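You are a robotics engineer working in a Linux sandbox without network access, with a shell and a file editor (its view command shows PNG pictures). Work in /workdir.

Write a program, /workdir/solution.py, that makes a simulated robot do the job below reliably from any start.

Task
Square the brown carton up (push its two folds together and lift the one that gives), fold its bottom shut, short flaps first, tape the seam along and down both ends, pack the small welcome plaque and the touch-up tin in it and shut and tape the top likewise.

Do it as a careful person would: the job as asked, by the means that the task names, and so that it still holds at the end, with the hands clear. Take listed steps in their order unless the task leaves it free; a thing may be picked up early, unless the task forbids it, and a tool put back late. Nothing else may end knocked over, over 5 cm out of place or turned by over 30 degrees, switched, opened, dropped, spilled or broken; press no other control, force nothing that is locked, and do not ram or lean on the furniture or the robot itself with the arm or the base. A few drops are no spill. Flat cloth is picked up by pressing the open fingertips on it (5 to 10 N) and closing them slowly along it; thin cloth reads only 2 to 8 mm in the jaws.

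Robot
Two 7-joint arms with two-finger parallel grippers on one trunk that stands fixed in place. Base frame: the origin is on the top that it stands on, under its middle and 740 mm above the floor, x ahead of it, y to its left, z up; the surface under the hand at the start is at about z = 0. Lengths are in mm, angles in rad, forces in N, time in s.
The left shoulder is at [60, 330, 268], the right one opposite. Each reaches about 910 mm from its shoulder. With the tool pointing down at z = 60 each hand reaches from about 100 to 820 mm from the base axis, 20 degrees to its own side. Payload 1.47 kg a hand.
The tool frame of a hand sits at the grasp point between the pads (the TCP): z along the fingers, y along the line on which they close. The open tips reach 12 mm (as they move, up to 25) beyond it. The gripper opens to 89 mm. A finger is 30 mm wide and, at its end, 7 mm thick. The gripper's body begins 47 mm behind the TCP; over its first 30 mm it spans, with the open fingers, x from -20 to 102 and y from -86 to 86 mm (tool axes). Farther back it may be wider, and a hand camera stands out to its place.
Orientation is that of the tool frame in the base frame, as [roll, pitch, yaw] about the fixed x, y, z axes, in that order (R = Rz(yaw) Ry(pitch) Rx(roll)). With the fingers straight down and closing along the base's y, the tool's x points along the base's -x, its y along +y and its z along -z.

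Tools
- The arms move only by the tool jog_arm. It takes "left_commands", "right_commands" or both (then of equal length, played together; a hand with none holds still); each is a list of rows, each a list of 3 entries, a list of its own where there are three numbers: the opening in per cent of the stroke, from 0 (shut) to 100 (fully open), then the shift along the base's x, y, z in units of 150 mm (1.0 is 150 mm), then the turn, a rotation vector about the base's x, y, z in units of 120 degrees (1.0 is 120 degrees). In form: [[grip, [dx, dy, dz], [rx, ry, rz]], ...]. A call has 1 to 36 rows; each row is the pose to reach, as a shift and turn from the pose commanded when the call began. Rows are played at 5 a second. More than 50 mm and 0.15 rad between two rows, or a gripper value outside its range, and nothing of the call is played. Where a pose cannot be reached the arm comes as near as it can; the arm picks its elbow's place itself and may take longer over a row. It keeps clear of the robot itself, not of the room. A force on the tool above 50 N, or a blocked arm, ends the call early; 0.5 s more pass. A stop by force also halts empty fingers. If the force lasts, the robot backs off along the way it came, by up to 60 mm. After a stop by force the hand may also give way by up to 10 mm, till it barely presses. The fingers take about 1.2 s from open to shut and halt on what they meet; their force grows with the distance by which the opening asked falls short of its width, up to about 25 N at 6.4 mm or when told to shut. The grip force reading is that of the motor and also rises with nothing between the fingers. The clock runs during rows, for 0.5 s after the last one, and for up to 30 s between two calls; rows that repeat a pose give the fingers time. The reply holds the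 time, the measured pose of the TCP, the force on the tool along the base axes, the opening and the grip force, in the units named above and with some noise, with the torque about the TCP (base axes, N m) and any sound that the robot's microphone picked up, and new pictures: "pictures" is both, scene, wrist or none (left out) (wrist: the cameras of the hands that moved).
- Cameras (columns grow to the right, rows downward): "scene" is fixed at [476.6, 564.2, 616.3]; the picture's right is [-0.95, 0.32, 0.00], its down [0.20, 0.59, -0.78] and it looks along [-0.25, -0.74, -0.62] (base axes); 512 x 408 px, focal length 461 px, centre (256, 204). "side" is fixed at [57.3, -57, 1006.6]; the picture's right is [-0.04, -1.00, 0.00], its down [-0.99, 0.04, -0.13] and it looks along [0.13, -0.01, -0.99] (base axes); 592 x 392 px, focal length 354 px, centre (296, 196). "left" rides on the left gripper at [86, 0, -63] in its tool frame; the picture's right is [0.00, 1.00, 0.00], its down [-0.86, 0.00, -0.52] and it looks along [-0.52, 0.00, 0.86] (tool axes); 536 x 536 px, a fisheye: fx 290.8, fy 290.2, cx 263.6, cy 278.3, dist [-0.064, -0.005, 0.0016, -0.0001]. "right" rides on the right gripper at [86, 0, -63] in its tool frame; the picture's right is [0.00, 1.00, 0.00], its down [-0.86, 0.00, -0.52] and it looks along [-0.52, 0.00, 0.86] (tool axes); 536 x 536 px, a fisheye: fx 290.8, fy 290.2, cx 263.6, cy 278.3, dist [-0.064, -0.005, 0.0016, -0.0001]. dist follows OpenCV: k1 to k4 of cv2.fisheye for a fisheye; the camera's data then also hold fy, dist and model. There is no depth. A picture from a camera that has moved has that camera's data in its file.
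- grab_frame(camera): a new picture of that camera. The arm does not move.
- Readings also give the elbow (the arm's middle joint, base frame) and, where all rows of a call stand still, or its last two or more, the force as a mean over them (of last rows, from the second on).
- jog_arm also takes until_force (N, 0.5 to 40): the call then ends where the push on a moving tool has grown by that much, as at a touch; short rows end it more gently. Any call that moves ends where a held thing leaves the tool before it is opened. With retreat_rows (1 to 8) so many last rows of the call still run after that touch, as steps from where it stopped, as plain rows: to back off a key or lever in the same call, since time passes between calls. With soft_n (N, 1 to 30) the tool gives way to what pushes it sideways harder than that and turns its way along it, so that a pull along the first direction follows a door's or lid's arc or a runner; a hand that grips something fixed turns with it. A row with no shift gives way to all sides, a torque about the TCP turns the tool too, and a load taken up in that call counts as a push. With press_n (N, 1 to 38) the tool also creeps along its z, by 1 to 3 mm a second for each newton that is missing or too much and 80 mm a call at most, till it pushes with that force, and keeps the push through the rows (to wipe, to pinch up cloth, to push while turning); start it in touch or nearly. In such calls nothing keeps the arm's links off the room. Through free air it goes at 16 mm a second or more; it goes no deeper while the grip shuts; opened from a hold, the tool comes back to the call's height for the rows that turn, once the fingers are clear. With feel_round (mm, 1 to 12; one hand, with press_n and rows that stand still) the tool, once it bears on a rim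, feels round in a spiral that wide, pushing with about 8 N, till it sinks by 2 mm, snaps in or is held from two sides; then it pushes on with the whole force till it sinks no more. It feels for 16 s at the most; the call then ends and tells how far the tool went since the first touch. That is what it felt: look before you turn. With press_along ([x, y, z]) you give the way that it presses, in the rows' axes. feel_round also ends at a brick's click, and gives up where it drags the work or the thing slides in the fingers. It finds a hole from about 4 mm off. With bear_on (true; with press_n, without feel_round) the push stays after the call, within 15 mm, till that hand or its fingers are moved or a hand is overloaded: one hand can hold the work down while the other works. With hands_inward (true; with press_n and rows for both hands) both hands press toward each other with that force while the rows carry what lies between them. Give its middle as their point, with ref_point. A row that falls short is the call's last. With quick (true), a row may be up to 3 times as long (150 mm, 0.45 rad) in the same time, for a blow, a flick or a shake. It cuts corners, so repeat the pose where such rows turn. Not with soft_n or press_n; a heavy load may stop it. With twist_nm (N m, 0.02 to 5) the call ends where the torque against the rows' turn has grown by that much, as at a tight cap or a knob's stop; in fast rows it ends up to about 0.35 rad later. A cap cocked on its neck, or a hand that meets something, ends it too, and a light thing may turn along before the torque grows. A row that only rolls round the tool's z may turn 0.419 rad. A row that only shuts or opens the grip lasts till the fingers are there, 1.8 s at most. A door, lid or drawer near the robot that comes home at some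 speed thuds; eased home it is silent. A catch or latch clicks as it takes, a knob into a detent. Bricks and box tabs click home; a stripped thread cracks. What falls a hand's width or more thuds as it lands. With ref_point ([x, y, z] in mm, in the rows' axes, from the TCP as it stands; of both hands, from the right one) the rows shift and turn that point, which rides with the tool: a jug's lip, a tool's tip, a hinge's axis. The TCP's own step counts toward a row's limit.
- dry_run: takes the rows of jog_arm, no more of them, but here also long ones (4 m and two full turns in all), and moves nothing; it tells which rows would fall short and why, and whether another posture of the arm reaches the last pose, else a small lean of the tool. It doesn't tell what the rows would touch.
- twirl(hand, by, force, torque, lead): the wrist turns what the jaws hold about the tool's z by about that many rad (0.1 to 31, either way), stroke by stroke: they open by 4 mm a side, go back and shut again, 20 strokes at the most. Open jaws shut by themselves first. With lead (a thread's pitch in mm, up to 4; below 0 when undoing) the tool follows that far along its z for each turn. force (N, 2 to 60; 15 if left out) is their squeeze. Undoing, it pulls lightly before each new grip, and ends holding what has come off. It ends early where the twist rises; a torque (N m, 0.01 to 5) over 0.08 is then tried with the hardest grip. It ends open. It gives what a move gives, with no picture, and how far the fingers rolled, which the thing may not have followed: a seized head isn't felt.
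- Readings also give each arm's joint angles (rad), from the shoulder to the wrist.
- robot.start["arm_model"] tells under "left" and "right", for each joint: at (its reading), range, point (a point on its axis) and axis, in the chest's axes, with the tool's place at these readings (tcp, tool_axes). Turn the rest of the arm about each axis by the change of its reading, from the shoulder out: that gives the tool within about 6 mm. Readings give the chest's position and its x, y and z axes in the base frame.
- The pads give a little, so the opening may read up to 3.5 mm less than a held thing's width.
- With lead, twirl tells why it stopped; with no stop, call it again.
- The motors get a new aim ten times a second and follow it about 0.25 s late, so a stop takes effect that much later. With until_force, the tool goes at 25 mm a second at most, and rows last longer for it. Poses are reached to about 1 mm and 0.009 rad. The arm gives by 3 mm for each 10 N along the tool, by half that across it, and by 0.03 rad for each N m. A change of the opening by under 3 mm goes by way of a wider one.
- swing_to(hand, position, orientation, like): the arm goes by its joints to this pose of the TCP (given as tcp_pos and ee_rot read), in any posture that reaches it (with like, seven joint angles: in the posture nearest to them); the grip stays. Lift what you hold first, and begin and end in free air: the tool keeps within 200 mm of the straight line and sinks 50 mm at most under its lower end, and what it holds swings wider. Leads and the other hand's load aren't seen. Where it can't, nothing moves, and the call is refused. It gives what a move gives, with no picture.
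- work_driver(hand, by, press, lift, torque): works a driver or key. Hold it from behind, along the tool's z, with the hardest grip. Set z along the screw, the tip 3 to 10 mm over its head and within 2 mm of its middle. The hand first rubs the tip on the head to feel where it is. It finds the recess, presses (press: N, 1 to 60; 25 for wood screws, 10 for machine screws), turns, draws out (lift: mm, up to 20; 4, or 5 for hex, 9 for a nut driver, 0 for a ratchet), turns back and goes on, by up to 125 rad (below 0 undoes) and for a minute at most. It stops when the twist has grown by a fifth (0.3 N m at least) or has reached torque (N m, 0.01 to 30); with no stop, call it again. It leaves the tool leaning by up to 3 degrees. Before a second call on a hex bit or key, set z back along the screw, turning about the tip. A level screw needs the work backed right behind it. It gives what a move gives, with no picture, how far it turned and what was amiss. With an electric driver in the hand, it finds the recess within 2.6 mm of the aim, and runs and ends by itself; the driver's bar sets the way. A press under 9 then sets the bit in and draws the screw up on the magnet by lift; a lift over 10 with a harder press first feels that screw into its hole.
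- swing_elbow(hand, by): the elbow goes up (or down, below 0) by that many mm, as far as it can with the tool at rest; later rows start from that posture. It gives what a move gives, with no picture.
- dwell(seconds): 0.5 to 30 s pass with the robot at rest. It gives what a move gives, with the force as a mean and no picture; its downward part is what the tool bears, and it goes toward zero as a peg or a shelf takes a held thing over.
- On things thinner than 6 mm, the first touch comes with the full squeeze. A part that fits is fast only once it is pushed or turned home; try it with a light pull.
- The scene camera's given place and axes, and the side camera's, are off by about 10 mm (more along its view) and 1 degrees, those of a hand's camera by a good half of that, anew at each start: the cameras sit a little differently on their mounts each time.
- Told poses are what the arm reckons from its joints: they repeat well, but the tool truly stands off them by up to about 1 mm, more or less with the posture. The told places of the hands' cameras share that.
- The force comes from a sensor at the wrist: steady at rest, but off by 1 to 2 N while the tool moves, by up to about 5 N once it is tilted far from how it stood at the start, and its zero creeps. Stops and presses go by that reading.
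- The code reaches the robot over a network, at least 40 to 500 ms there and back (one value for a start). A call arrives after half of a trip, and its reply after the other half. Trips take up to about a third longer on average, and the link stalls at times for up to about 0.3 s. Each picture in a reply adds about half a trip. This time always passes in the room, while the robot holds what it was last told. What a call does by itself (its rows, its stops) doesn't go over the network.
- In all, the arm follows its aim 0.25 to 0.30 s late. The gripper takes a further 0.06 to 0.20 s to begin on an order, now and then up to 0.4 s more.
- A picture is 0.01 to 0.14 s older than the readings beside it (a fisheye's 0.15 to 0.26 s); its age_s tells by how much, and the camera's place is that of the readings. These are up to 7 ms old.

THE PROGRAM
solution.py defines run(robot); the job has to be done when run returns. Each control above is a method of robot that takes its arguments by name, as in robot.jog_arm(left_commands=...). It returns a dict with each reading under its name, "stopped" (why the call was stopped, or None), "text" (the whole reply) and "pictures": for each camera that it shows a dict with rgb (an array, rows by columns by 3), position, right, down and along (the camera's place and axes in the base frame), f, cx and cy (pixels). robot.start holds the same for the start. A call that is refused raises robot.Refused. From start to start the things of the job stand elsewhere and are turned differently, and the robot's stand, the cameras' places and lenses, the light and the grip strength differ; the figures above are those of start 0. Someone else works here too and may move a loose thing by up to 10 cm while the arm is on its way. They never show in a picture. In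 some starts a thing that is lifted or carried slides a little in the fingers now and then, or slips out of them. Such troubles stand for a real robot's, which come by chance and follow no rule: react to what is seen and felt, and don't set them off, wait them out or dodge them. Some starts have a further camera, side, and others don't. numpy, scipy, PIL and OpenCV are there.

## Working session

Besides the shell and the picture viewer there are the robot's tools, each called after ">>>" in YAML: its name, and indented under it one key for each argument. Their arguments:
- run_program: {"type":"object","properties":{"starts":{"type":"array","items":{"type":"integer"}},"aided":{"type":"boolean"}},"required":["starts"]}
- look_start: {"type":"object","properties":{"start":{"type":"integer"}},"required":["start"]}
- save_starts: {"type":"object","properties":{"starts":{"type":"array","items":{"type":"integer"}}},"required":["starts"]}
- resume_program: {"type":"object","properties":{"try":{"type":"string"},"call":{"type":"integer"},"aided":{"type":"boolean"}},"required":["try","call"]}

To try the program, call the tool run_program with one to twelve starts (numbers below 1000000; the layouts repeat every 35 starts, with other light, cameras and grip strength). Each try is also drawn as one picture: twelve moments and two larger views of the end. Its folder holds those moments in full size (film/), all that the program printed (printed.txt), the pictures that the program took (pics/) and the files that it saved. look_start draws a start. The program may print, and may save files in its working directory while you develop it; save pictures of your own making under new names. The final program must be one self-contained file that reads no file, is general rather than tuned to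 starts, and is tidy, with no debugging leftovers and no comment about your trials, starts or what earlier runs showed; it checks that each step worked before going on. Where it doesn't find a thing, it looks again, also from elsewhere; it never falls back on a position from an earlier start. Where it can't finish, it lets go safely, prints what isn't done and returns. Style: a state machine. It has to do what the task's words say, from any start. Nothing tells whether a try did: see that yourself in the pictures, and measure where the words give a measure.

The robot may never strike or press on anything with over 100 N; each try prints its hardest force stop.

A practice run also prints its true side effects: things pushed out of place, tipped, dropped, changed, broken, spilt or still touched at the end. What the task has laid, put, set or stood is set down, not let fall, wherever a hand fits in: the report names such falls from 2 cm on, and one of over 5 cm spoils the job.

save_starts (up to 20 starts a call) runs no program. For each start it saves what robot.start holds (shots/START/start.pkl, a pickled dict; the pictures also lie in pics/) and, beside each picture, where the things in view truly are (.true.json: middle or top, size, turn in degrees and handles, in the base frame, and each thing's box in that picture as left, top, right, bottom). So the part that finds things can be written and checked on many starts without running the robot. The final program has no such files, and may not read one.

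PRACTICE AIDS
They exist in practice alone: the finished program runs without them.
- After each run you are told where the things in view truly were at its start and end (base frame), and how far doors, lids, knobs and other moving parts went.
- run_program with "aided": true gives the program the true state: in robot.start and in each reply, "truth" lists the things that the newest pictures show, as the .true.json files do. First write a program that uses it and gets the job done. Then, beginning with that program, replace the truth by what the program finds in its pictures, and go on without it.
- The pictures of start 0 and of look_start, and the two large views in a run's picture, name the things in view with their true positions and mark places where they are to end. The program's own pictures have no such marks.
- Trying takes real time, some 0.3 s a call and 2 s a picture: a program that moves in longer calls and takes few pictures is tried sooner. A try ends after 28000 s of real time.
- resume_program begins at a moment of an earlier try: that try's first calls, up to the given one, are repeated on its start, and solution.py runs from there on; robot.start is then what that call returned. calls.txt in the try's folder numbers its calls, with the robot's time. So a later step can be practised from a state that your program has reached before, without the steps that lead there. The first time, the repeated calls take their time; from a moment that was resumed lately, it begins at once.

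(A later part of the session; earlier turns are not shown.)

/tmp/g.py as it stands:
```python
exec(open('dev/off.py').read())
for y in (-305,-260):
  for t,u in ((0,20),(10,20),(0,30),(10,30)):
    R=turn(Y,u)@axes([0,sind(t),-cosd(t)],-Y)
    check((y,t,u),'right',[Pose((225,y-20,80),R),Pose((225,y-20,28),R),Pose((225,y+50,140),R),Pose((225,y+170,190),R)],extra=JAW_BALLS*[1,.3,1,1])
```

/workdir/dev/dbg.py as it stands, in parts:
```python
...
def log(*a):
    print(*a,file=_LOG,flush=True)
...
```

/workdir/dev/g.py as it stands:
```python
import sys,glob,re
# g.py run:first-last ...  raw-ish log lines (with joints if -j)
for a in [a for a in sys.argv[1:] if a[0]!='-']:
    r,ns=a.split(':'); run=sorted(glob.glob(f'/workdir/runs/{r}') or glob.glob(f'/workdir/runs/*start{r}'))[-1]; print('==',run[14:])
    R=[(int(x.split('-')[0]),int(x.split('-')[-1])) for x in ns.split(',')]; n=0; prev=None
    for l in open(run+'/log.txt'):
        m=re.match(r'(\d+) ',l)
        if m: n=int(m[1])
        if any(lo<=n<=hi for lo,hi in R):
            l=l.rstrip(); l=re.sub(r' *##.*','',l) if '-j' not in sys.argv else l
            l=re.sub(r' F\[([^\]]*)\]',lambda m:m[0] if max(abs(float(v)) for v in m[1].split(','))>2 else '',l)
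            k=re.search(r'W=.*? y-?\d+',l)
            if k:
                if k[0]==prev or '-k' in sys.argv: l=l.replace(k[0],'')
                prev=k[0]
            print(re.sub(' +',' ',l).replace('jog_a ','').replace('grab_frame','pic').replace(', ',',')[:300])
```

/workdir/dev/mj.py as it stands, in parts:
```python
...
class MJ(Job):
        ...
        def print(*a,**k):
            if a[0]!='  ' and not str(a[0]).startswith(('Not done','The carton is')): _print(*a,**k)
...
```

```bash
cd /workdir && python3 dev/g.py 1082:280-298 | cut -c1-330; python3 dev/g.py -k 1076:200-232 | cut -c1-330; cat src/64_tape.py
```

```text
== 055_start1082
280 swing 576.5 R[264,-223,132] w44 W=90 bB=90 fB=90 lB=90 rB=90 K[245,0,53] p-90 r-0 y0
281 swing 579.4 R[248,-276,300] w44 W=90 fB=90 lB=90 rB=90 K[245,0,53] p-90 r0 y0
282 swing 583.1 R[260,-150,400] w44 W=90 bB=90 fB=90 lB=90 rB=90 K[245,0,53] p-90 r0 y0
283 dwell 584.4 L[260,150,400] w44 R[260,-150,400] w44 
284 pic left
285 pic right
SEE box [244. -1. -0. 0. 2. 2. 1. 2.] match 0.88/253 2 err [-1. -0.7] -0.1
286 586.7 L[260,150,400] w77 
287 swing 589.9 L[460,305,126] w77 
288 dwell 591.2 L[460,305,126] w77 R[260,-150,400] w44 
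289 pic left
SEE plaque [459. 305. 180.] match 0.98/122 1 err [ 0.2 -0.3] 0.1
290 592.9 L[460,304,91] w77 W=90 bB=90 fB=90 lB=90 K[245,0,53] p-90 r-0 y0
291 596.2 L[459,305,25] w77 
292 598.4 L[459,305,26] w52 
293 600.5 L[459,305,126] w52 
294 swing 603.0 L[352,289,288] w0 !! heard: thud,thud | stopped (left hand): the held thing left the tool; the commanded pose is now the measured one
TROUBLE the left arm was stopped on its way
STATE pack_plaque
295 swing 606.5 L[260,150,400] w0 
296 dwell 607.8 L[260,150,400] w0 R[260,-150,400] w44 
297 pic left
298 pic right
SEE box [244. -1. -0. -0. 2. 1. 1. 2.] match 0.87/252 2 err [-0.8 -0.7] -0.2
== 055_start1076
200 swing 427.6 L[238,96,379] w89 
201 swing 430.4 L[260,150,400] w89 
202 dwell 431.9 L[260,150,400] w89 R[201,-238,483] F[-1.3,-0.3,-5.2] w22 
203 pic left
SEE box [207. -38. -1. 0. 90. 90. 93. 91.] match 0.92/166 1 err [ 0.2 -3. ] 0.5
tack share 1.0
204 434.9 L[260,150,400] w0 
205 swing 438.0 L[305,154,354] w0 
206 swing 440.7 L[137,4,307] w0 
207 445.4 L[137,4,216] F[-0.8,0.5,3.9] w0 
208 446.7 L[136,4,216] F[-0.5,3.6,11.5] w0 
209 448.0 L[137,4,216] F[-0.1,6.7,21.0] w0 
210 449.2 L[137,4,216] F[0.1,8.6,24.5] w0 
211 swing 452.4 L[137,4,216] F[0.0,7.9,24.4] w0 R[207,-136,442] F[-0.9,-0.5,-5.2] w22 
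212 dwell 453.8 L[137,4,216] F[-0.1,7.8,24.5] w0 
213 pic right
SEE hub [-0. -3. 1.] match 1.00/96 1
SLID [-0.13 0. 1.43] (np.float64(0.3767720153214358),np.float64(0.005446410216117507))
214 460.8 L[137,3,216] F[0.1,7.0,23.9] w0 R[214,176,327] F[-1.2,-0.3,-5.3] w22 
215 462.7 L[137,2,216] F[0.2,3.8,22.9] w0 R[214,166,328] F[-1.4,5.1,-5.4] w22 !! heard: rip
216 464.0 L[137,2,216] F[-0.2,3.1,22.5] w0 R[214,165,328] F[-0.8,5.3,-5.1] w22 
217 465.5 L[137,2,216] F[-0.2,2.8,22.4] w0 R[214,165,342] F[-0.5,4.9,-5.6] w22 !! heard: rip
218 466.8 L[137,2,216] F[-0.3,1.2,21.9] w0 R[214,163,342] F[-1.3,5.7,-5.5] w22 
219 471.3 L[137,2,216] F[-0.4,1.0,21.8] w0 R[212,94,400] F[-2.1,0.3,2.3] w22 !! heard: rip,rip
220 474.5 L[137,2,216] F[-0.4,0.9,21.7] w0 R[210,-6,401] F[-0.5,0.1,2.6] w22 !! heard: rip,rip
221 475.6 L[137,2,216] F[-0.2,0.7,21.6] w0 R[211,-6,401] F[-1.2,0.0,3.3] w22 
222 479.6 L[137,2,216] F[-0.3,0.5,21.7] w0 R[208,-134,391] F[-1.1,0.4,5.1] w22 !! heard: rip,rip
223 483.1 L[137,2,216] F[-0.4,1.0,21.6] w0 R[204,-235,377] F[-1.2,0.0,6.4] w22 !! heard: rip,rip
224 487.2 L[136,2,216] F[-0.7,1.8,21.9] w0 R[203,-300,333] w0 !! heard: snap
225 488.2 R[203,-300,333] w0 !! stopped in row 1 (right hand): the held thing left the tool; the commanded pose is now the measured one
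226 490.4 R[203,-290,333] w0 
227 492.0 R[204,-285,333] w0 
228 493.5 R[204,-280,333] w0 
TROUBLE the roller does not meet the carton
229 495.3 L[123,16,248] w0 
230 497.9 L[124,16,289] w0 
STATE tape_again
231 swing 500.8 L[253,172,378] w0 
232 swing 504.6 L[260,150,400] w0 
# ---------------------------------------------------------------- taping

ROLLER = vec(235, -32, 29)      # in the gun's frame
ROLLER_RADIUS = 12.5
GUN_GRASP = Pose((36, 0, 31), axes((sind(48), 0, -cosd(48)), (1, 0, 1)))
LEG = 52                        # how far the tape goes down each end


class Taper:
    """Runs the gun in the right hand over a carton that the left hand holds.

    A spot is (y, z, facing, pitch, push): where the roller touches, which way the card faces there
    (0: the left end, 90: up, 180: the right end), how steeply the gun stands and how hard it
    presses. A push below zero is a gap of so many mm."""

    def __init__(self, rig):
        """Begins when the fingers have shut on the gun, while it still lies on the table."""
        self.rig, self.grasp = rig, GUN_GRASP
        self.felt = np.zeros(3)         # where the faces are felt, against where they were thought
        self.box = self.spot = self.zero = None
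        self.hub = HeldFigure(RED, hub_parts, GUN_GRASP)
        self.bias = GUN_GRASP @ self.sighted_grasp().inverse()

    def sighted_grasp(self):
        view, = self.rig.look(RIGHT)
        view.balls, self.hub.tool = view.balls[:0], self.rig.pose(RIGHT)
        fit([self.hub], [view], (24, 14, 8, 5, 3, 3, 2))
        seen(self.rig, "hub", self.hub, [view])  # DEV
        need(shows(self.hub), "the gun is not seen in the hand")
        return self.hub.pose.inverse() @ self.hub.tool

    def approach(self, spots):
        """Brings the roller to the first of these spots, however the gun slides in the fingers."""
        for _ in range(3):
            self.rig.travel(RIGHT, [self.pose(spot) for spot in spots], ignore=[CARTON])
            grasp = self.bias @ self.sighted_grasp()
            log("SLID", (self.grasp @ grasp.inverse()).at(ROLLER) - ROLLER, grasp.gap(GUN_GRASP))  # DEV
            if norm((self.grasp @ grasp.inverse()).at(ROLLER) - ROLLER) < 3:
                return
            self.grasp = grasp
            need(np.all(np.array(grasp.gap(GUN_GRASP)) < (15, 0.25)), "the gun has slid far in the fingers")

    @staticmethod
    def normal(spot):
        return Y * cosd(spot[2]) + Z * sind(spot[2])

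    def pose(self, spot):
        """What the hand must aim at, given how wrist and pads yield under the push."""
        (y, z, _, pitch, push), normal = spot, self.normal(spot)
        centre = vec(0, y, z) + self.felt + (ROLLER_RADIUS + max(0, -push)) * normal
        tool = placed(axes(X, Y * cosd(pitch) - Z * sind(pitch)), ROLLER, centre) @ self.grasp
        force = max(0, push) * normal
        sag = Rotation.from_rotvec(-0.05 * np.cross(centre - tool.p, force) / 1000).as_matrix()
        return self.box @ Pose(tool.p - 0.2 * force, sag @ tool.R)

    def settle(self):
        """Corrects the place of the face until the roller presses as it should."""
        normal, push = self.normal(self.spot), self.spot[4]
        outward = self.box.R @ normal
        lever = norm(np.cross(self.pose(self.spot).R @ self.grasp.inverse().at(ROLLER), outward))
        give = 0.25 + 0.05 * lever ** 2 / 1000
        for _ in range(9):
            excess = (self.rig.force(RIGHT) - self.zero) @ outward - push
            if -0.17 < excess / push < 0.33:
                return
            self.felt += np.clip(excess * give, -5, 5) * normal
            need(abs(self.felt @ normal) < 20, "the roller does not meet the carton")
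            self.rig.move(RIGHT, self.pose(self.spot), step=2)
        raise Trouble("the carton gives way under the roller")

    def set_down(self, spot):
        self.spot, self.zero = spot, self.rig.force(RIGHT)
        self.felt += 4 * self.normal(spot)
        self.rig.move(RIGHT, self.pose(spot), step=4)
        self.settle()

    def roll(self, *spots):
        way = []
        for start, end in zip((self.spot,) + spots, spots):
            count = int(norm(np.subtract(end, start) * (1, 1, 0.4, 2, 1.5)) / 6) + 2
            way += list(np.linspace(start, end, count)[1:])
        need(self.rig.play({RIGHT: [self.pose(spot) for spot in way]}), "the gun was stopped")
        self.spot = spots[-1]

    def hold(self, pose, force, spots):
        """The left hand presses on the carton, and the gun comes to the first of the spots."""
        if self.rig.aim[RIGHT].p[1] > 0:
            self.approach(spots)
        self.rig.travel(LEFT, [pose.shifted(90 * Z), pose], ignore=[CARTON])
        zero = self.rig.force(LEFT)
        self.rig.move(LEFT, pose.shifted(-2 * Z), until_force=force + 5)
        need(self.rig.bear(LEFT, -Z, force, zero) and abs(self.rig.pose(LEFT).p[2] - pose.p[2]) < 5,
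             "the flaps do not lie level under the hand")
        self.approach(spots)

    def tack(self, box):
        """Holds both long flaps down and joins them with a short length of tape."""
        rig, self.box = self.rig, box
        first, last = (-15, LID, 90, 52, 9), (-70, LID, 90, 52, 9)
        approach, retreat = [first[:4] + (-85,), first[:4] + (-14,)], [last[:4] + (-20,), (-130, LID, 90, 60, -95)]
        rig.set_grip(LEFT, 100)
        self.hold(self.box @ placed(turn(Z, -14) @ from_end(LEFT, 40, -1), (-15, 0, 12), (0, 88, LID)), 18,
                  approach + retreat)
        rig.move(RIGHT, self.pose(approach[1]), step=20)
        rig.sounds.clear()
        self.set_down(first)
        self.roll(last)
        self.settle()
        rig.move(RIGHT, *map(self.pose, retreat), step=15)
        rig.shift(LEFT, 90 * Z, step=10)
        need("rip" in rig.sounds, "no tape came off the gun")

    def strip(self, box):
        """One length of tape up the left end, along the seam and down the right end."""
        rig, self.box, foot = self.rig, box, LID - LEG
        approach = [(-40, LID, 90, 64, -50), (60, LID, 90, 75, -30), (150, LID, 90, 80, -20),
                    (124, 25, 0, 99, -22), (124, foot, 0, 99, -14)]
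        stretches = [
            [(124, 47, 0, 99, 6.5), (124, 47, 42, 97, 6), (119, LID, 42, 96, 6), (119, LID, 90, 93, 6),
             (104, LID, 90, 89, 8)],
            [(50, LID, 90, 76, 10)],
            [(-30, LID, 90, 62, 10)],
            [(-100, LID, 90, 52, 9)],
            [(-117, LID, 90, 50, 7), (-121, LID, 100, 49, -4), (-124, 50, 150, 45, -5), (-124, 42, 180, 42, -5),
             (-124, 42, 180, 42, 6.5)],
            [(-124, 15, 180, 42, 6.5)]]
        retreat = [(-124, foot, 180, 54, -25), (-124, foot, 180, 56, -60), (-124, LID + 30, 180, 70, -75)]
        rig.blocks[CARTON] = carton_block(self.box, 60)
        rig.set_grip(LEFT, 0)
        self.hold(self.box @ placed(turn(Z, 44) @ from_end(LEFT, 47), (15, 0, 24.2), (-66, 35, LID)), 28,
                  approach + [spots[-1] for spots in stretches] + retreat)
        rig.move(RIGHT, *map(self.pose, approach[1:]), step=15)
        self.set_down((124, foot, 0, 99, 6.5))
        self.roll((124, 15, 0, 99, 6.5))
        self.settle()
        rig.sounds.clear()
        for spots in stretches:
            self.roll(*spots)
            self.settle()
        whole = "rip" in rig.sounds and "snap" not in rig.sounds
        self.roll((-124, foot, 180, 42, 6.5), (-124, foot, 180, 54, 4))       # tipped, the blade cuts
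        rig.move(RIGHT, *map(self.pose, retreat), step=15)
        rig.shift(LEFT, 90 * Z, step=10)
        need(whole, "the tape parted early")
```

View /workdir/runs/055_start1076/film.png

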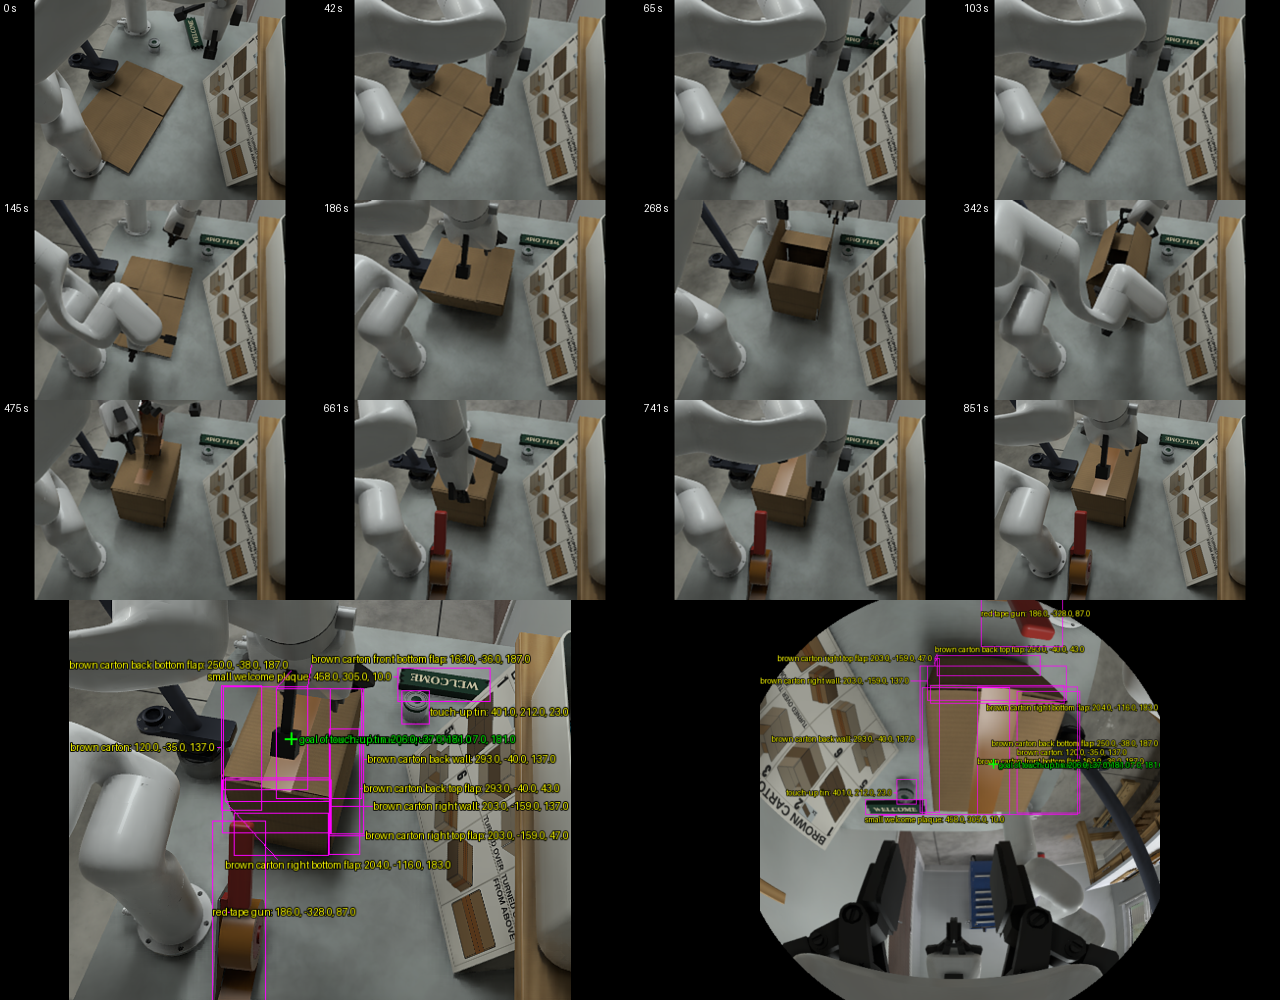

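```bash
cd /workdir && ls runs/055_start1076 | head -20; ls runs/055_start1076/film; grep -E '^(21[4-9]|22[0-6]) ' runs/055_start1076/log.txt | sed 's/.*##//' ; echo; grep -E '^(22[0-9]|23[0-3]) ' runs/055_start1078/log.txt | cut -c1-140,  2>/dev/null; grep -E '^(22[0-9]|23[0-3]) ' runs/055_start1078/log.txt | sed 's/W=.*!!/!!/' | cut -c1-330; sed -n 222,226p runs/055_start1076/calls.txt | cut -c1-400
```

```text
calls.txt
film
film.png
log.txt
pics
printed.txt
see_017_cart.jpg
see_017_plaq.jpg
see_017_tape.jpg
see_017_tin.jpg
see_021_plaq.jpg
see_035_tin.jpg
see_049_cart.jpg
see_064_cart.jpg
see_087_box.jpg
see_106_box.jpg
see_119_box.jpg
see_147_box.jpg
see_163_box.jpg
see_169_tape.jpg
00_0s.png
01_42s.png
02_65s.png
03_103s.png
04_145s.png
05_186s.png
06_268s.png
07_342s.png
08_475s.png
09_661s.png
10_741s.png
11_851s.png
 [1.997, -0.941, -0.389, 2.981, -1.34, 0.92, -1.47] [0.958, 0.572, 0.068, 1.077, 0.562, 1.957, 1.201] [0.22, -0.2, 0.17] [-0.03, -0.02, -0.01]
 [1.995, -0.939, -0.393, 2.981, -1.347, 0.915, -1.464] [0.956, 0.572, 0.066, 1.072, 0.552, 1.991, 1.215] [0.15, -0.19, 0.17] [0.77, 0.05, -0.04]
 [1.995, -0.937, -0.393, 2.981, -1.349, 0.913, -1.464] [0.955, 0.56, 0.066, 1.089, 0.55, 1.983, 1.208] [0.11, -0.22, 0.18] [0.89, -0.01, -0.04]
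 [1.995, -0.937, -0.393, 2.981, -1.349, 0.913, -1.463] [0.951, 0.569, 0.072, 1.038, 0.555, 2.018, 1.23] [0.12, -0.21, 0.17] [0.95, -0.1, -0.05]
 [1.995, -0.937, -0.393, 2.981, -1.353, 0.909, -1.461] [0.948, 0.553, 0.07, 1.059, 0.555, 2.009, 1.222] [0.07, -0.2, 0.14] [1.17, -0.12, -0.09]
 [1.995, -0.937, -0.393, 2.981, -1.353, 0.909, -1.461] [0.841, 0.192, 0.056, 1.422, 0.613, 1.939, 1.012] [0.1, -0.21, 0.18] [-0.06, 0.1, -0.09]
 [1.995, -0.935, -0.393, 2.981, -1.353, 0.909, -1.461] [0.728, -0.183, -0.035, 1.862, 0.641, 1.876, 0.693] [0.09, -0.19, 0.17] [0.15, -0.09, -0.08]
 [1.995, -0.935, -0.393, 2.981, -1.353, 0.909, -1.461] [0.728, -0.18, -0.037, 1.861, 0.641, 1.878, 0.691] [0.08, -0.19, 0.15] [0.13, -0.08, -0.09]
 [1.995, -0.935, -0.393, 2.981, -1.353, 0.909, -1.461] [0.667, -0.501, -0.291, 2.176, 0.562, 1.946, 0.36] [0.1, -0.18, 0.18] [0.82, -0.1, -0.16]
 [1.995, -0.935, -0.393, 2.981, -1.353, 0.909, -1.461] [0.6, -0.637, -0.541, 2.274, 0.412, 2.058, 0.098] [0.06, -0.2, 0.15] [1.08, -0.01, -0.11]
 [1.995, -0.935, -0.393, 2.981, -1.351, 0.909, -1.461] [0.606, -0.646, -0.836, 2.356, 0.283, 2.073, -0.215] [0.06, -0.18, 0.16] [0.12, 0.01, -0.17]
 [0.604, -0.646, -0.834, 2.356, 0.283, 2.073, -0.215] [0.11, 0.0, -0.16]
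 [0.604, -0.648, -0.81, 2.372, 0.305, 2.056, -0.201] [0.09, -0.03, -0.15]

220 jog_a 455.2 L[135,2,215] F[-0.9,4.0,22.8] w0 R[212,163,328] F[-0.2,5.2,-3.9] w22 W=90 bB=90 fB=90 lB=90 rB=90 K[206,-39,136] p90 r0 y-2  ## [1.993, -0.937, -0.391, 2.983, -1.346, 0.904, -1.466] [0.955, 0.541, 0.066, 1.117, 0.552, 1.97, 1.203] [-0.01, -0.17, 0.06] [1.13, -0.09, -0.06]
221 jog_a 456.6 L[135,2,214] F[-0.7,3.3,22.6] w0 R[212,162,342] F[-0.1,4.7,-4.7] w22 !! heard: rip ## [1.993, -0.935, -0.391, 2.983, -1.346, 0.904, -1.464] [0.949, 0.552, 0.07, 1.065, 0.559, 2.009, 1.229] [-0.06, -0.14, 0.02] [1.04, -0.08, -0.06]
222 jog_a 461.0 L[135,2,214] F[-1.0,3.3,22.5] w0 R[211,95,400] F[-0.4,-0.1,4.3] w22 !! heard: rip ## [1.993, -0.935, -0.391, 2.983, -1.347, 0.904, -1.464] [0.841, 0.192, 0.056, 1.422, 0.613, 1.937, 1.019] [-0.06, -0.19, 0.06] [-0.09, 0.1, -0.12]
223 jog_a 464.1 L[135,2,214] F[-0.8,3.1,22.3] w0 R[209,-5,401] F[0.1,-0.1,4.3] w22 !! heard: rip, rip ## [1.993, -0.935, -0.391, 2.983, -1.347, 0.904, -1.464] [0.731, -0.182, -0.035, 1.861, 0.641, 1.88, 0.695] [-0.08, -0.17, 0.05] [0.1, 0.04, -0.05]
224 jog_a 467.9 L[135,2,214] F[-0.6,2.7,22.1] w0 R[206,-133,392] F[0.5,0.4,5.4] w22 !! heard: rip, rip ## [1.993, -0.935, -0.391, 2.983, -1.347, 0.902, -1.464] [0.667, -0.504, -0.286, 2.176, 0.562, 1.946, 0.367] [-0.1, -0.16, 0.02] [0.65, -0.08, -0.08]
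225 jog_a 471.4 L[135,2,214] F[-0.6,2.5,22.2] w0 R[202,-235,377] F[0.0,0.8,5.8] w22 !! heard: rip, rip ## [1.991, -0.935, -0.391, 2.983, -1.347, 0.902, -1.464] [0.599, -0.642, -0.536, 2.278, 0.414, 2.059, 0.105] [-0.06, -0.16, 0.05] [1.01, 0.02, 0.0]
226 jog_a 475.4 L[135,2,214] F[-0.5,2.7,22.1] w0 R[202,-301,333] F[-0.9,-6.7,-4.5] w22 !! heard: rip, rip ## [1.991, -0.935, -0.391, 2.983, -1.347, 0.902, -1.464] [0.593, -0.654, -0.817, 2.356, 0.272, 2.073, -0.19] [-0.1, -0.17, 0.02] [-1.1, 0.17, -0.07]
227 jog_a 477.3 L[135,2,214] F[-0.5,2.7,22.4] w0 R[202,-302,307] F[0.3,-5.8,-4.4] w22 !! heard: rip ## [1.991, -0.935, -0.391, 2.983, -1.347, 0.902, -1.464] [0.59, -0.641, -0.845, 2.416, 0.239, 2.014, -0.243] [-0.05, -0.14, 0.02] [-1.06, 0.13, 0.01]
228 jog_a 478.5 L[135,2,214] F[-0.4,2.6,22.2] w0 R[202,-300,307] F[-0.5,-7.6,-4.2] w22 W=90 bB=90 fB=90 lB=90 rB=90 K[206,-39,136] p90 r0 y-2  ## [1.991, -0.935, -0.391, 2.983, -1.347, 0.902, -1.464] [0.59, -0.641, -0.838, 2.416, 0.241, 2.012, -0.236] [-0.06, -0.14, 0.02] [-1.28, 0.15, -0.03]
229 jog_a 481.0 L[135,2,214] F[-0.6,2.5,22.2] w0 R[203,-265,315] F[-0.1,-9.6,-2.2] w22 !! heard: rip, snap ## [1.991, -0.935, -0.391, 2.983, -1.347, 0.902, -1.464] [0.597, -0.651, -0.641, 2.41, 0.272, 1.97, -0.005] [-0.05, -0.15, 0.03] [-1.25, 0.15, -0.02]
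230 jog_a 484.2 L[135,2,214] F[-0.6,2.7,22.4] w0 R[201,-285,415] F[-0.3,-0.5,-4.2] w22 W=90 bB=90 fB=90 lB=90 rB=90 K[206,-39,136] p90 r0 y-2  ## [1.991, -0.935, -0.389, 2.983, -1.347, 0.902, -1.464] [0.585, -0.583, -0.489, 2.056, 0.246, 2.265, 0.243] [-0.06, -0.12, 0.02] [-0.14, -0.01, -0.07]
231 jog_a 487.0 L[135,5,293] F[-0.5,-0.1,0.0] w0 W=90 bB=90 fB=90 lB=90 rB=90 K[205,-36,137] p90 r-0 y-2  ## [2.053, -1.047, -0.295, 2.834, -1.101, 1.098, -1.7] [0.03, -0.03, 0.03]
232 swing 488.5 R[201,-285,485] F[0.2,-0.3,-4.3] w22 W=90 bB=90 fB=90 lB=90 rB=90 K[205,-36,137] p90 r-0 y-2  ## [0.593, -0.496, -0.487, 1.796, 0.33, 2.442, 0.307] [-0.17, 0.03, -0.03]
233 swing 490.8 R[123,-509,308] F[-0.1,0.0,-3.9] w22 W=90 bB=90 fB=90 lB=90 rB=90 K[205,-36,137] p90 r-0 y-2  ## [-0.248, -1.196, -0.628, 2.435, -0.33, 1.833, -0.459] [-0.11, 0.24, -0.01]
222 479.6 s jog_arm
223 483.1 s jog_arm
224 487.2 s jog_arm
225 488.2 s jog_arm
226 490.4 s jog_arm
```

```bash
cd /workdir && for d in runs/05[345]_*; do grep -B2 -E 'held thing left|slipped' $d/log.txt | grep -E '^[0-9]+ |TROUBLE' | sed 's/##.*//; s/W=.*K\[/K[/' | cut -c1-190 | sed "s|^|${d:14} |"; done | grep -vE 'w44|w89 .*w89' | head -90
```

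```text
1050 38 jog_a 87.2 L[120,67,48] F[0.1,1.1,0.1] w76 K[143,-232,7] p0 r0 y4  
1050 39 jog_a 89.5 L[120,67,48] F[-0.1,1.4,0.3] w51 K[143,-232,7] p0 r0 y4  
1050 40 jog_a 92.4 L[120,67,148] F[-0.3,0.7,0.0] w0 K[143,-232,7] p0 r0 y4  !! stopped in row 7 (left hand): the held thing left the tool; the commanded pose is now the measured one 
1050 TROUBLE the tin has slipped out of the hand
1050 211 jog_a 419.3 L[209,45,205] F[1.0,-0.4,16.2] w91 R[202,-206,378] F[1.6,-1.1,7.5] w22 K[208,-36,136] p90 r0 y-2  
1050 212 jog_a 421.9 L[209,45,205] F[1.1,-0.1,16.3] w91 R[201,-240,483] F[2.0,0.0,-4.4] w22 K[208,-36,136] p90 r-0 y-2  !! heard: snap 
1050 213 jog_a 423.2 L[206,46,211] F[1.6,1.0,0.2] w89 K[208,-35,137] p90 r0 y-2  !! stopped in row 4 (left hand): the held thing left the tool; the commanded pose is now the measured one 
1050 424 jog_a 864.7 L[207,46,121] F[-0.8,0.6,17.4] w91 R[202,-204,293] F[1.6,-1.1,7.7] w22 K[205,-35,52] p-90 r0 y-2  
1050 425 jog_a 867.2 L[207,46,121] F[-0.9,0.3,17.3] w91 R[199,-238,398] F[2.0,0.0,-4.5] w22 K[205,-35,52] p-90 r0 y-2  !! heard: snap 
1050 426 jog_a 868.5 L[205,49,127] F[1.4,1.3,0.5] w89 K[205,-35,52] p-90 r0 y-2  !! stopped in row 4 (left hand): the held thing left the tool; the commanded pose is now the measured one 
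1051 194 jog_a 375.6 L[209,46,205] F[-0.5,-0.6,17.0] w91 R[202,-204,378] F[0.1,0.9,3.2] w22 K[209,-35,136] p90 r0 y-2  !! heard: rip 
1051 195 jog_a 378.1 L[209,46,205] F[-0.4,-0.8,17.1] w91 R[200,-239,485] F[0.7,-0.2,-4.3] w22 K[209,-35,136] p90 r-0 y-2  !! heard: snap 
1051 196 jog_a 379.3 L[207,48,213] F[-0.2,0.2,0.0] w89 K[208,-35,137] p90 r0 y-2  !! stopped in row 4 (left hand): the held thing left the tool; the commanded pose is now the measured one 
1051 431 jog_a 840.4 L[208,46,121] F[-1.3,0.5,17.0] w91 R[202,-204,293] F[-0.2,-1.0,7.2] w22 K[206,-35,52] p-90 r0 y-2  
1051 432 jog_a 842.9 L[208,46,121] F[-1.3,0.6,16.9] w91 R[200,-237,399] F[0.6,0.2,-4.5] w22 K[206,-35,52] p-90 r0 y-2  !! heard: snap 
1051 433 jog_a 844.1 L[207,48,127] F[0.5,0.5,0.3] w88 K[206,-35,52] p-90 r0 y-2  !! stopped in row 3 (left hand): the held thing left the tool; the commanded pose is now the measured one 
1052 197 jog_a 435.7 L[209,45,205] F[-0.8,-0.5,15.8] w91 R[202,-205,378] F[0.3,-0.2,6.0] w22 K[207,-35,136] p90 r0 y-2  
1052 198 jog_a 438.4 L[209,45,205] F[-0.9,-0.4,15.8] w91 R[201,-240,485] F[0.4,0.6,-4.0] w22 K[207,-35,136] p90 r-0 y-2  !! heard: snap 
1052 199 jog_a 439.9 L[208,46,213] F[-0.8,0.5,-0.6] w89 K[206,-34,137] p90 r0 y-2  !! stopped in row 4 (left hand): the held thing left the tool; the commanded pose is now the measured one 
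1052 411 jog_a 928.8 L[209,45,121] F[-2.9,0.4,16.6] w92 R[202,-205,294] F[1.0,0.5,5.9] w22 K[204,-35,52] p-90 r0 y-2  
1052 412 jog_a 931.6 L[209,45,121] F[-3.1,0.3,16.9] w92 R[200,-239,399] F[0.7,0.6,-3.8] w22 K[205,-35,52] p-90 r-0 y-2  !! heard: snap 
1052 413 jog_a 933.2 L[206,46,130] F[-0.4,0.4,-0.5] w89 K[205,-35,52] p-90 r0 y-2  !! stopped in row 4 (left hand): the held thing left the tool; the commanded pose is now the measured one 
1053 198 jog_a 408.4 L[208,47,205] F[0.4,-1.8,15.9] w91 R[202,-203,378] F[-0.5,-1.1,9.8] w22 K[208,-35,136] p90 r0 y-2  
1053 199 jog_a 410.9 L[208,47,205] F[0.3,-1.7,16.1] w91 R[200,-238,483] F[-0.3,0.1,-2.2] w22 K[208,-35,136] p90 r-0 y-2  !! heard: snap 
1053 200 jog_a 412.3 L[207,49,214] F[0.2,0.4,-0.2] w89 K[207,-35,137] p90 r0 y-2  !! stopped in row 4 (left hand): the held thing left the tool; the commanded pose is now the measured one 
1053 409 jog_a 856.9 L[208,47,121] F[-3.0,-0.1,16.6] w91 R[202,-203,295] F[-1.0,-1.3,9.4] w22 K[206,-35,52] p-90 r0 y-2  
1053 410 jog_a 859.5 L[208,47,121] F[-2.8,0.0,16.7] w91 R[201,-237,400] F[0.1,-0.1,-2.3] w22 K[206,-35,52] p-90 r0 y-2  !! heard: snap 
1053 411 jog_a 860.8 L[205,50,128] F[0.1,0.5,0.0] w89 K[206,-35,52] p-90 r0 y-2  !! stopped in row 3 (left hand): the held thing left the tool; the commanded pose is now the measured one 
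1054 195 jog_a 356.0 L[208,46,204] F[0.3,-2.0,15.1] w91 R[202,-204,378] F[0.5,0.6,4.0] w22 K[208,-35,136] p90 r0 y-2  !! heard: rip 
1054 196 jog_a 358.4 L[208,46,204] F[0.2,-2.3,14.9] w91 R[200,-239,484] F[0.6,-0.2,-5.2] w22 K[208,-35,136] p90 r-0 y-2  !! heard: snap 
1054 197 jog_a 359.6 L[207,49,212] F[-0.2,0.1,-0.3] w89 K[207,-35,137] p90 r0 y-2  !! stopped in row 4 (left hand): the held thing left the tool; the commanded pose is now the measured one 
1054 413 jog_a 775.0 L[207,47,121] F[-2.1,-1.8,16.1] w91 R[205,-209,300] F[0.7,-0.2,5.7] w22 K[204,-35,52] p-90 r0 y-2  
1054 414 jog_a 777.4 L[208,47,121] F[-2.0,-1.4,16.4] w91 R[203,-242,407] F[0.7,0.1,-4.6] w22 K[204,-35,52] p-90 r0 y-2  !! heard: snap 
1054 415 jog_a 778.5 L[205,50,127] F[0.5,-0.9,0.3] w89 K[204,-35,52] p-90 r0 y-2  !! stopped in row 3 (left hand): the held thing left the tool; the commanded pose is now the measured one 
1055 199 jog_a 456.4 L[209,47,205] F[0.4,-0.6,16.2] w91 R[202,-204,378] F[0.5,0.9,3.4] w22 K[208,-35,136] p90 r0 y-2  !! heard: rip 
1055 200 jog_a 459.2 L[209,47,205] F[0.7,-0.7,16.2] w91 R[201,-238,484] F[0.8,-0.3,-4.2] w22 K[208,-35,136] p90 r-0 y-2  !! heard: snap 
1055 201 jog_a 460.9 L[208,49,214] F[0.6,-0.1,0.0] w88 K[207,-35,137] p90 r0 y-2  !! stopped in row 4 (left hand): the held thing left the tool; the commanded pose is now the measured one 
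1055 419 jog_a 978.7 L[208,47,121] F[-1.3,0.3,16.6] w91 R[202,-203,294] F[0.3,-0.3,6.1] w22 K[205,-35,52] p-90 r0 y-2  
1055 420 jog_a 981.6 L[208,47,121] F[-1.5,0.3,17.1] w91 R[200,-236,400] F[0.4,0.5,-3.7] w22 K[205,-35,52] p-90 r0 y-2  !! heard: snap 
1055 421 jog_a 983.2 L[207,50,128] F[1.3,0.6,0.4] w88 K[205,-35,52] p-90 r0 y-2  !! stopped in row 4 (left hand): the held thing left the tool; the commanded pose is now the measured one 
1056 203 jog_a 382.5 L[208,45,205] F[0.2,-0.4,14.3] w91 R[203,-207,380] F[0.2,-1.7,6.4] w22 K[208,-36,136] p90 r0 y-2  
1056 204 jog_a 385.0 L[208,45,205] F[0.3,-0.2,14.3] w91 R[201,-241,485] F[0.4,-0.5,-4.9] w22 K[208,-36,136] p90 r0 y-2  !! heard: snap 
1056 205 jog_a 386.2 L[206,46,214] F[0.3,0.2,-2.2] w89 K[207,-36,137] p90 r0 y-2  !! stopped in row 4 (left hand): the held thing left the tool; the commanded pose is now the measured one 
1056 418 jog_a 818.4 L[208,44,121] F[-2.0,-0.2,14.9] w91 R[202,-205,294] F[-0.1,-0.8,4.4] w22 K[205,-35,52] p-90 r0 y-2  
1056 419 jog_a 820.8 L[208,44,121] F[-2.2,-0.1,14.7] w91 R[201,-239,400] F[0.2,-0.8,-5.0] w22 K[205,-35,52] p-90 r0 y-2  !! heard: snap 
1056 420 jog_a 822.0 L[206,47,128] F[0.4,-0.4,-1.5] w89 K[205,-35,52] p-90 r0 y-2  !! stopped in row 3 (left hand): the held thing left the tool; the commanded pose is now the measured one 
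1058 196 jog_a 361.1 L[206,46,205] F[-1.6,-2.1,8.4] w90 R[201,-206,381] F[-0.1,-0.7,7.7] w22 K[232,-29,136] p90 r0 y-7  
1058 197 jog_a 363.5 L[206,45,206] F[-2.7,-1.0,11.5] w91 R[199,-241,487] F[0.1,0.2,-4.0] w22 K[232,-29,136] p90 r0 y-7  
1058 198 jog_a 364.9 L[206,47,228] F[-0.6,0.5,1.7] w89 K[229,-28,136] p90 r0 y-7  !! stopped in row 5 (left hand): the held thing left the tool; the commanded pose is now the measured one 
1058 260 jog_a 459.8 L[209,46,206] F[-0.7,-0.2,14.5] w91 R[203,-209,384] F[0.1,0.3,5.2] w22 K[208,-35,136] p90 r0 y-2  
1058 261 jog_a 462.1 L[209,46,206] F[-0.6,0.1,14.5] w91 R[202,-242,490] F[0.4,0.7,-4.5] w22 K[208,-35,136] p90 r0 y-2  !! heard: snap 
1058 262 jog_a 463.3 L[208,46,215] F[-0.2,0.4,0.1] w89 K[208,-35,137] p90 r0 y-2  !! stopped in row 4 (left hand): the held thing left the tool; the commanded pose is now the measured one 
1059 202 jog_a 394.5 L[209,46,205] F[-0.6,-1.9,16.3] w91 R[203,-205,377] F[-1.2,0.3,5.1] w22 K[208,-35,136] p90 r0 y-2  
1059 203 jog_a 397.1 L[209,46,205] F[-0.7,-1.9,16.3] w91 R[201,-239,483] F[-0.7,-0.4,-4.2] w22 K[208,-35,136] p90 r-0 y-2  !! heard: snap 
1059 204 jog_a 398.4 L[207,47,213] F[-0.4,-0.2,0.4] w89 K[207,-35,137] p90 r0 y-2  !! stopped in row 4 (left hand): the held thing left the tool; the commanded pose is now the measured one 
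1059 414 jog_a 842.2 L[208,45,121] F[-1.8,0.3,16.1] w91 R[203,-205,293] F[-1.3,0.4,6.0] w22 K[205,-35,52] p-90 r0 y-2  
1059 415 jog_a 844.8 L[208,45,121] F[-1.9,0.4,16.2] w92 R[201,-239,399] F[-1.0,0.1,-3.8] w22 K[205,-35,52] p-90 r0 y-2  !! heard: snap 
1059 416 jog_a 846.1 L[207,47,128] F[-0.1,-0.7,0.5] w89 K[205,-35,52] p-90 r0 y-2  !! stopped in row 3 (left hand): the held thing left the tool; the commanded pose is now the measured one 
1060 215 jog_a 458.0 L[208,46,206] F[-1.2,-0.5,17.1] w91 R[202,-204,378] F[-0.1,1.2,3.6] w22 K[206,-35,136] p90 r0 y-2  !! heard: rip 
1060 216 jog_a 460.7 L[208,46,206] F[-0.9,-0.5,17.1] w91 R[200,-239,484] F[0.1,0.2,-4.2] w22 K[206,-35,136] p90 r-0 y-2  !! heard: snap 
1060 217 jog_a 462.2 L[207,48,216] F[-0.8,0.4,0.5] w89 K[206,-35,137] p90 r0 y-2  !! stopped in row 4 (left hand): the held thing left the tool; the commanded pose is now the measured one 
1060 434 jog_a 956.0 L[208,44,122] F[-2.7,0.0,17.3] w91 R[202,-205,293] F[-0.1,0.4,5.4] w22 K[205,-35,52] p-90 r0 y-2  
1060 435 jog_a 958.9 L[208,44,122] F[-2.7,0.1,17.5] w91 R[200,-240,399] F[0.2,0.7,-4.0] w22 K[205,-35,52] p-90 r0 y-2  !! heard: snap 
1060 436 jog_a 960.3 L[206,47,129] F[-0.9,0.7,1.7] w89 K[205,-35,52] p-90 r0 y-2  !! stopped in row 3 (left hand): the held thing left the tool; the commanded pose is now the measured one 
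1061 217 jog_a 405.2 L[209,47,204] F[-0.6,-1.1,13.8] w91 R[202,-204,377] F[-1.2,-0.3,6.6] w22 K[208,-36,136] p90 r0 y-2  
1061 218 jog_a 407.6 L[209,47,204] F[-0.9,-1.0,13.6] w91 R[200,-238,483] F[-0.9,0.3,-3.7] w22 K[208,-36,136] p90 r-0 y-2  !! heard: snap 
1061 219 jog_a 408.9 L[207,48,211] F[-1.0,0.6,-0.9] w89 K[207,-36,137] p90 r0 y-2  !! stopped in row 4 (left hand): the held thing left the tool; the commanded pose is now the measured one 
1061 438 jog_a 841.2 L[209,46,120] F[-3.5,0.6,15.8] w92 R[202,-204,292] F[-0.2,0.8,5.1] w22 K[205,-35,52] p-90 r-0 y-2  !! heard: rip 
1061 439 jog_a 844.5 L[209,46,120] F[-3.7,0.6,15.7] w92 R[200,-238,399] F[-0.1,-0.4,-2.9] w22 K[205,-35,52] p-90 r-0 y-2  !! heard: snap 
1061 440 jog_a 845.7 L[206,48,126] F[-1.0,0.5,-0.8] w88 K[205,-35,52] p-90 r0 y-2  !! stopped in row 4 (left hand): the held thing left the tool; the commanded pose is now the measured one 
1062 200 jog_a 400.6 L[208,45,205] F[0.1,-0.5,16.8] w91 R[203,-206,377] F[0.2,-0.1,5.7] w22 K[208,-35,136] p90 r0 y-2  
1062 201 jog_a 403.2 L[209,45,205] F[0.1,-0.3,16.8] w91 R[202,-240,483] F[0.5,0.5,-3.9] w22 K[208,-35,136] p90 r0 y-2  !! heard: snap 
1062 202 jog_a 404.5 L[207,47,212] F[0.3,-0.1,-0.2] w89 K[208,-35,137] p90 r0 y-2  !! stopped in row 4 (left hand): the held thing left the tool; the commanded pose is now the measured one 
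1062 320 jog_a 658.2 L[400,212,45] F[-0.1,0.2,-0.4] w76 K[244,0,53] p-90 r-0 y0  
1062 321 jog_a 660.3 L[400,212,45] F[-0.1,0.2,-0.2] w51 K[244,0,53] p-90 r-0 y0  
1062 322 jog_a 662.7 L[401,212,144] F[-0.5,0.0,-0.5] w0 K[244,0,53] p-90 r-0 y0  !! stopped in row 7 (left hand): the held thing left the tool; the commanded pose is now the measured one 
1062 TROUBLE the tin has slipped out of the hand
1062 436 jog_a 886.4 L[208,45,121] F[-2.1,-1.4,17.0] w91 R[203,-207,297] F[0.4,-0.5,7.4] w22 K[206,-35,52] p-90 r0 y-2  
1062 437 jog_a 888.9 L[208,45,121] F[-2.2,-1.4,17.0] w91 R[201,-241,403] F[0.6,0.4,-3.9] w22 K[206,-35,52] p-90 r0 y-2  !! heard: snap 
1062 438 jog_a 890.2 L[206,47,128] F[0.5,-0.4,1.1] w89 K[206,-35,52] p-90 r0 y-2  !! stopped in row 3 (left hand): the held thing left the tool; the commanded pose is now the measured one 
1063 201 jog_a 409.2 L[208,46,205] F[-0.8,-0.4,16.2] w91 R[202,-206,380] F[0.1,-1.3,7.2] w22 K[208,-35,136] p90 r0 y-2  
1063 202 jog_a 411.8 L[208,46,205] F[-0.6,-0.2,16.3] w91 R[201,-240,485] F[0.2,0.1,-3.7] w22 K[208,-35,136] p90 r0 y-2  !! heard: snap 
1063 203 jog_a 413.1 L[207,47,213] F[-0.3,0.3,0.3] w88 K[207,-35,137] p90 r0 y-2  !! stopped in row 4 (left hand): the held thing left the tool; the commanded pose is now the measured one 
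1063 417 jog_a 867.4 L[208,45,122] F[-2.0,-0.8,16.4] w91 R[205,-207,296] F[0.5,0.6,5.3] w22 K[205,-35,52] p-90 r0 y-2  
1063 418 jog_a 870.0 L[208,45,122] F[-2.1,-0.9,16.4] w91 R[203,-240,402] F[0.8,-0.3,-3.4] w22 K[205,-35,52] p-90 r0 y-2  !! heard: snap 
1063 419 jog_a 871.3 L[206,47,128] F[0.4,0.2,0.2] w89 K[205,-35,52] p-90 r0 y-2  !! stopped in row 3 (left hand): the held thing left the tool; the commanded pose is now the measured one 
1064 195 jog_a 403.0 L[208,46,205] F[0.5,-0.9,16.1] w91 R[201,-205,379] F[0.0,1.3,3.6] w22 K[208,-36,136] p90 r0 y-2  !! heard: rip 
1064 196 jog_a 405.6 L[208,46,205] F[0.7,-1.3,15.9] w91 R[200,-239,486] F[0.0,0.1,-3.8] w22 K[208,-36,136] p90 r-0 y-2  !! heard: snap 
1064 197 jog_a 407.0 L[207,47,213] F[0.5,0.1,0.0] w89 K[207,-36,137] p90 r0 y-2  !! stopped in row 4 (left hand): the held thing left the tool; the commanded pose is now the measured one 
1064 408 jog_a 863.8 L[208,46,121] F[-1.3,0.3,16.3] w92 R[200,-204,295] F[-0.6,-0.1,6.1] w22 K[206,-35,52] p-90 r0 y-2  
```

```bash
cd /workdir && cat > dev/slips.py <<'E'
import re,glob,sys
for d in sorted(glob.glob('runs/%s_*'%sys.argv[1])):
    w={'L':89,'R':89}; t0={}; n=0; prev={}
    for l in open(d+'/log.txt'):
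        m=re.match(r'(\d+) (\w+) ([\d.]+) ',l)
        if not m: continue
        for h,p,ww in re.findall(r'([LR])(\[[-\d,]+\]) F\[[^\]]*\] w(\d+)',l):
            ww=int(ww); held=lambda x: x in(21,22,23,50,51,52)
            if held(ww) and not held(w[h]): t0[h]=float(m[3]); n+=1
            if ww<3 and held(w[h]): print(d[14:],m[1],m[2],h,'w',w[h],'grasp no',n,'after %.0f s'%(float(m[3])-t0[h]),prev[h],p,re.findall(r'heard: [a-z, ]+',l))
            w[h]=ww; prev[h]=p
E
python3 dev/slips.py '05[2345]'; grep -h SLID runs/05[345]_*/log.txt | awk '{gsub(/[\[\]]/," "); if (($2*$2+$3*$3+$4*$4)>9) print}' | cut -c1-100 | head -30; grep -c SLID runs/055_start1076/log.txt;  grep SLID runs/055_start1076/log.txt
```

```text
1050 40 jog_a L w 51 grasp no 2 after 3 s [120,67,48] [120,67,148] []
1062 322 jog_a L w 51 grasp no 5 after 2 s [400,212,45] [401,212,144] []
1069 294 jog_a L w 52 grasp no 4 after 2 s [463,305,26] [462,306,126] []
1070 25 jog_a L w 52 grasp no 1 after 3 s [249,190,30] [249,191,130] []
1071 195 jog_a R w 22 grasp no 3 after 2 s [138,-529,38] [139,-529,132] []
1071 244 swing R w 22 grasp no 5 after 22 s [90,-531,302] [219,-399,474] []
1071 421 jog_a L w 51 grasp no 9 after 2 s [398,211,44] [397,211,144] []
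1076 224 jog_a R w 22 grasp no 3 after 112 s [204,-235,377] [203,-300,333] ['heard: snap ']
1082 294 swing L w 52 grasp no 4 after 5 s [459,305,126] [352,289,288] ['heard: thud, thud ']
SLID   9.27 -0.   -4.69  (np.float64(9.821899818262487), np.float64(0.00751936769067169))
SLID   1.28 -0.   -7.74  (np.float64(1.5404956047144613), np.float64(0.040088678391890335))
SLID    1.7   -0.   -12.19  (np.float64(2.231754977612273), np.float64(0.06255037455668619))
SLID    5.15   0.   -15.23  (np.float64(5.958273174248586), np.float64(0.06910242423496062))
SLID    3.13   0.   -16.46  (np.float64(3.990707794511046), np.float64(0.0788172967286462))
SLID    1.82   0.   -11.34  (np.float64(2.2581181865985007), np.float64(0.055965612194328274))
SLID    1.09  -0.   -18.16  (np.float64(4.275627797870035), np.float64(0.07173488150677512))
SLID    7.29  -0.   -19.33  (np.float64(8.40272902508478), np.float64(0.09004456491425161))
SLID   2.45  0.   -2.4   (np.float64(3.897231900707321), np.float64(0.003156676103417663))
SLID  2.97 0.   1.11  (np.float64(7.08890522148204), np.float64(0.037758109415366906))
SLID   0.21  0.   -3.04  (np.float64(1.8245436529134702), np.float64(0.024282260443974926))
SLID   0.77 -0.   -4.06  (np.float64(0.9789698178957976), np.float64(0.01783883274822134))
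SLID   4.89  0.   -2.54  (np.float64(5.5328386363420075), np.float64(0.0002815734019901959))
SLID  -3.15  0.   -2.43  (np.float64(5.067166324284368), np.float64(0.0328314327046502))
2
SLID [1.03 0.   1.8 ] (np.float64(1.287928925695544), np.float64(0.01300301045195768))
SLID [-0.13  0.    1.43] (np.float64(0.3767720153214358), np.float64(0.005446410216117507))
```

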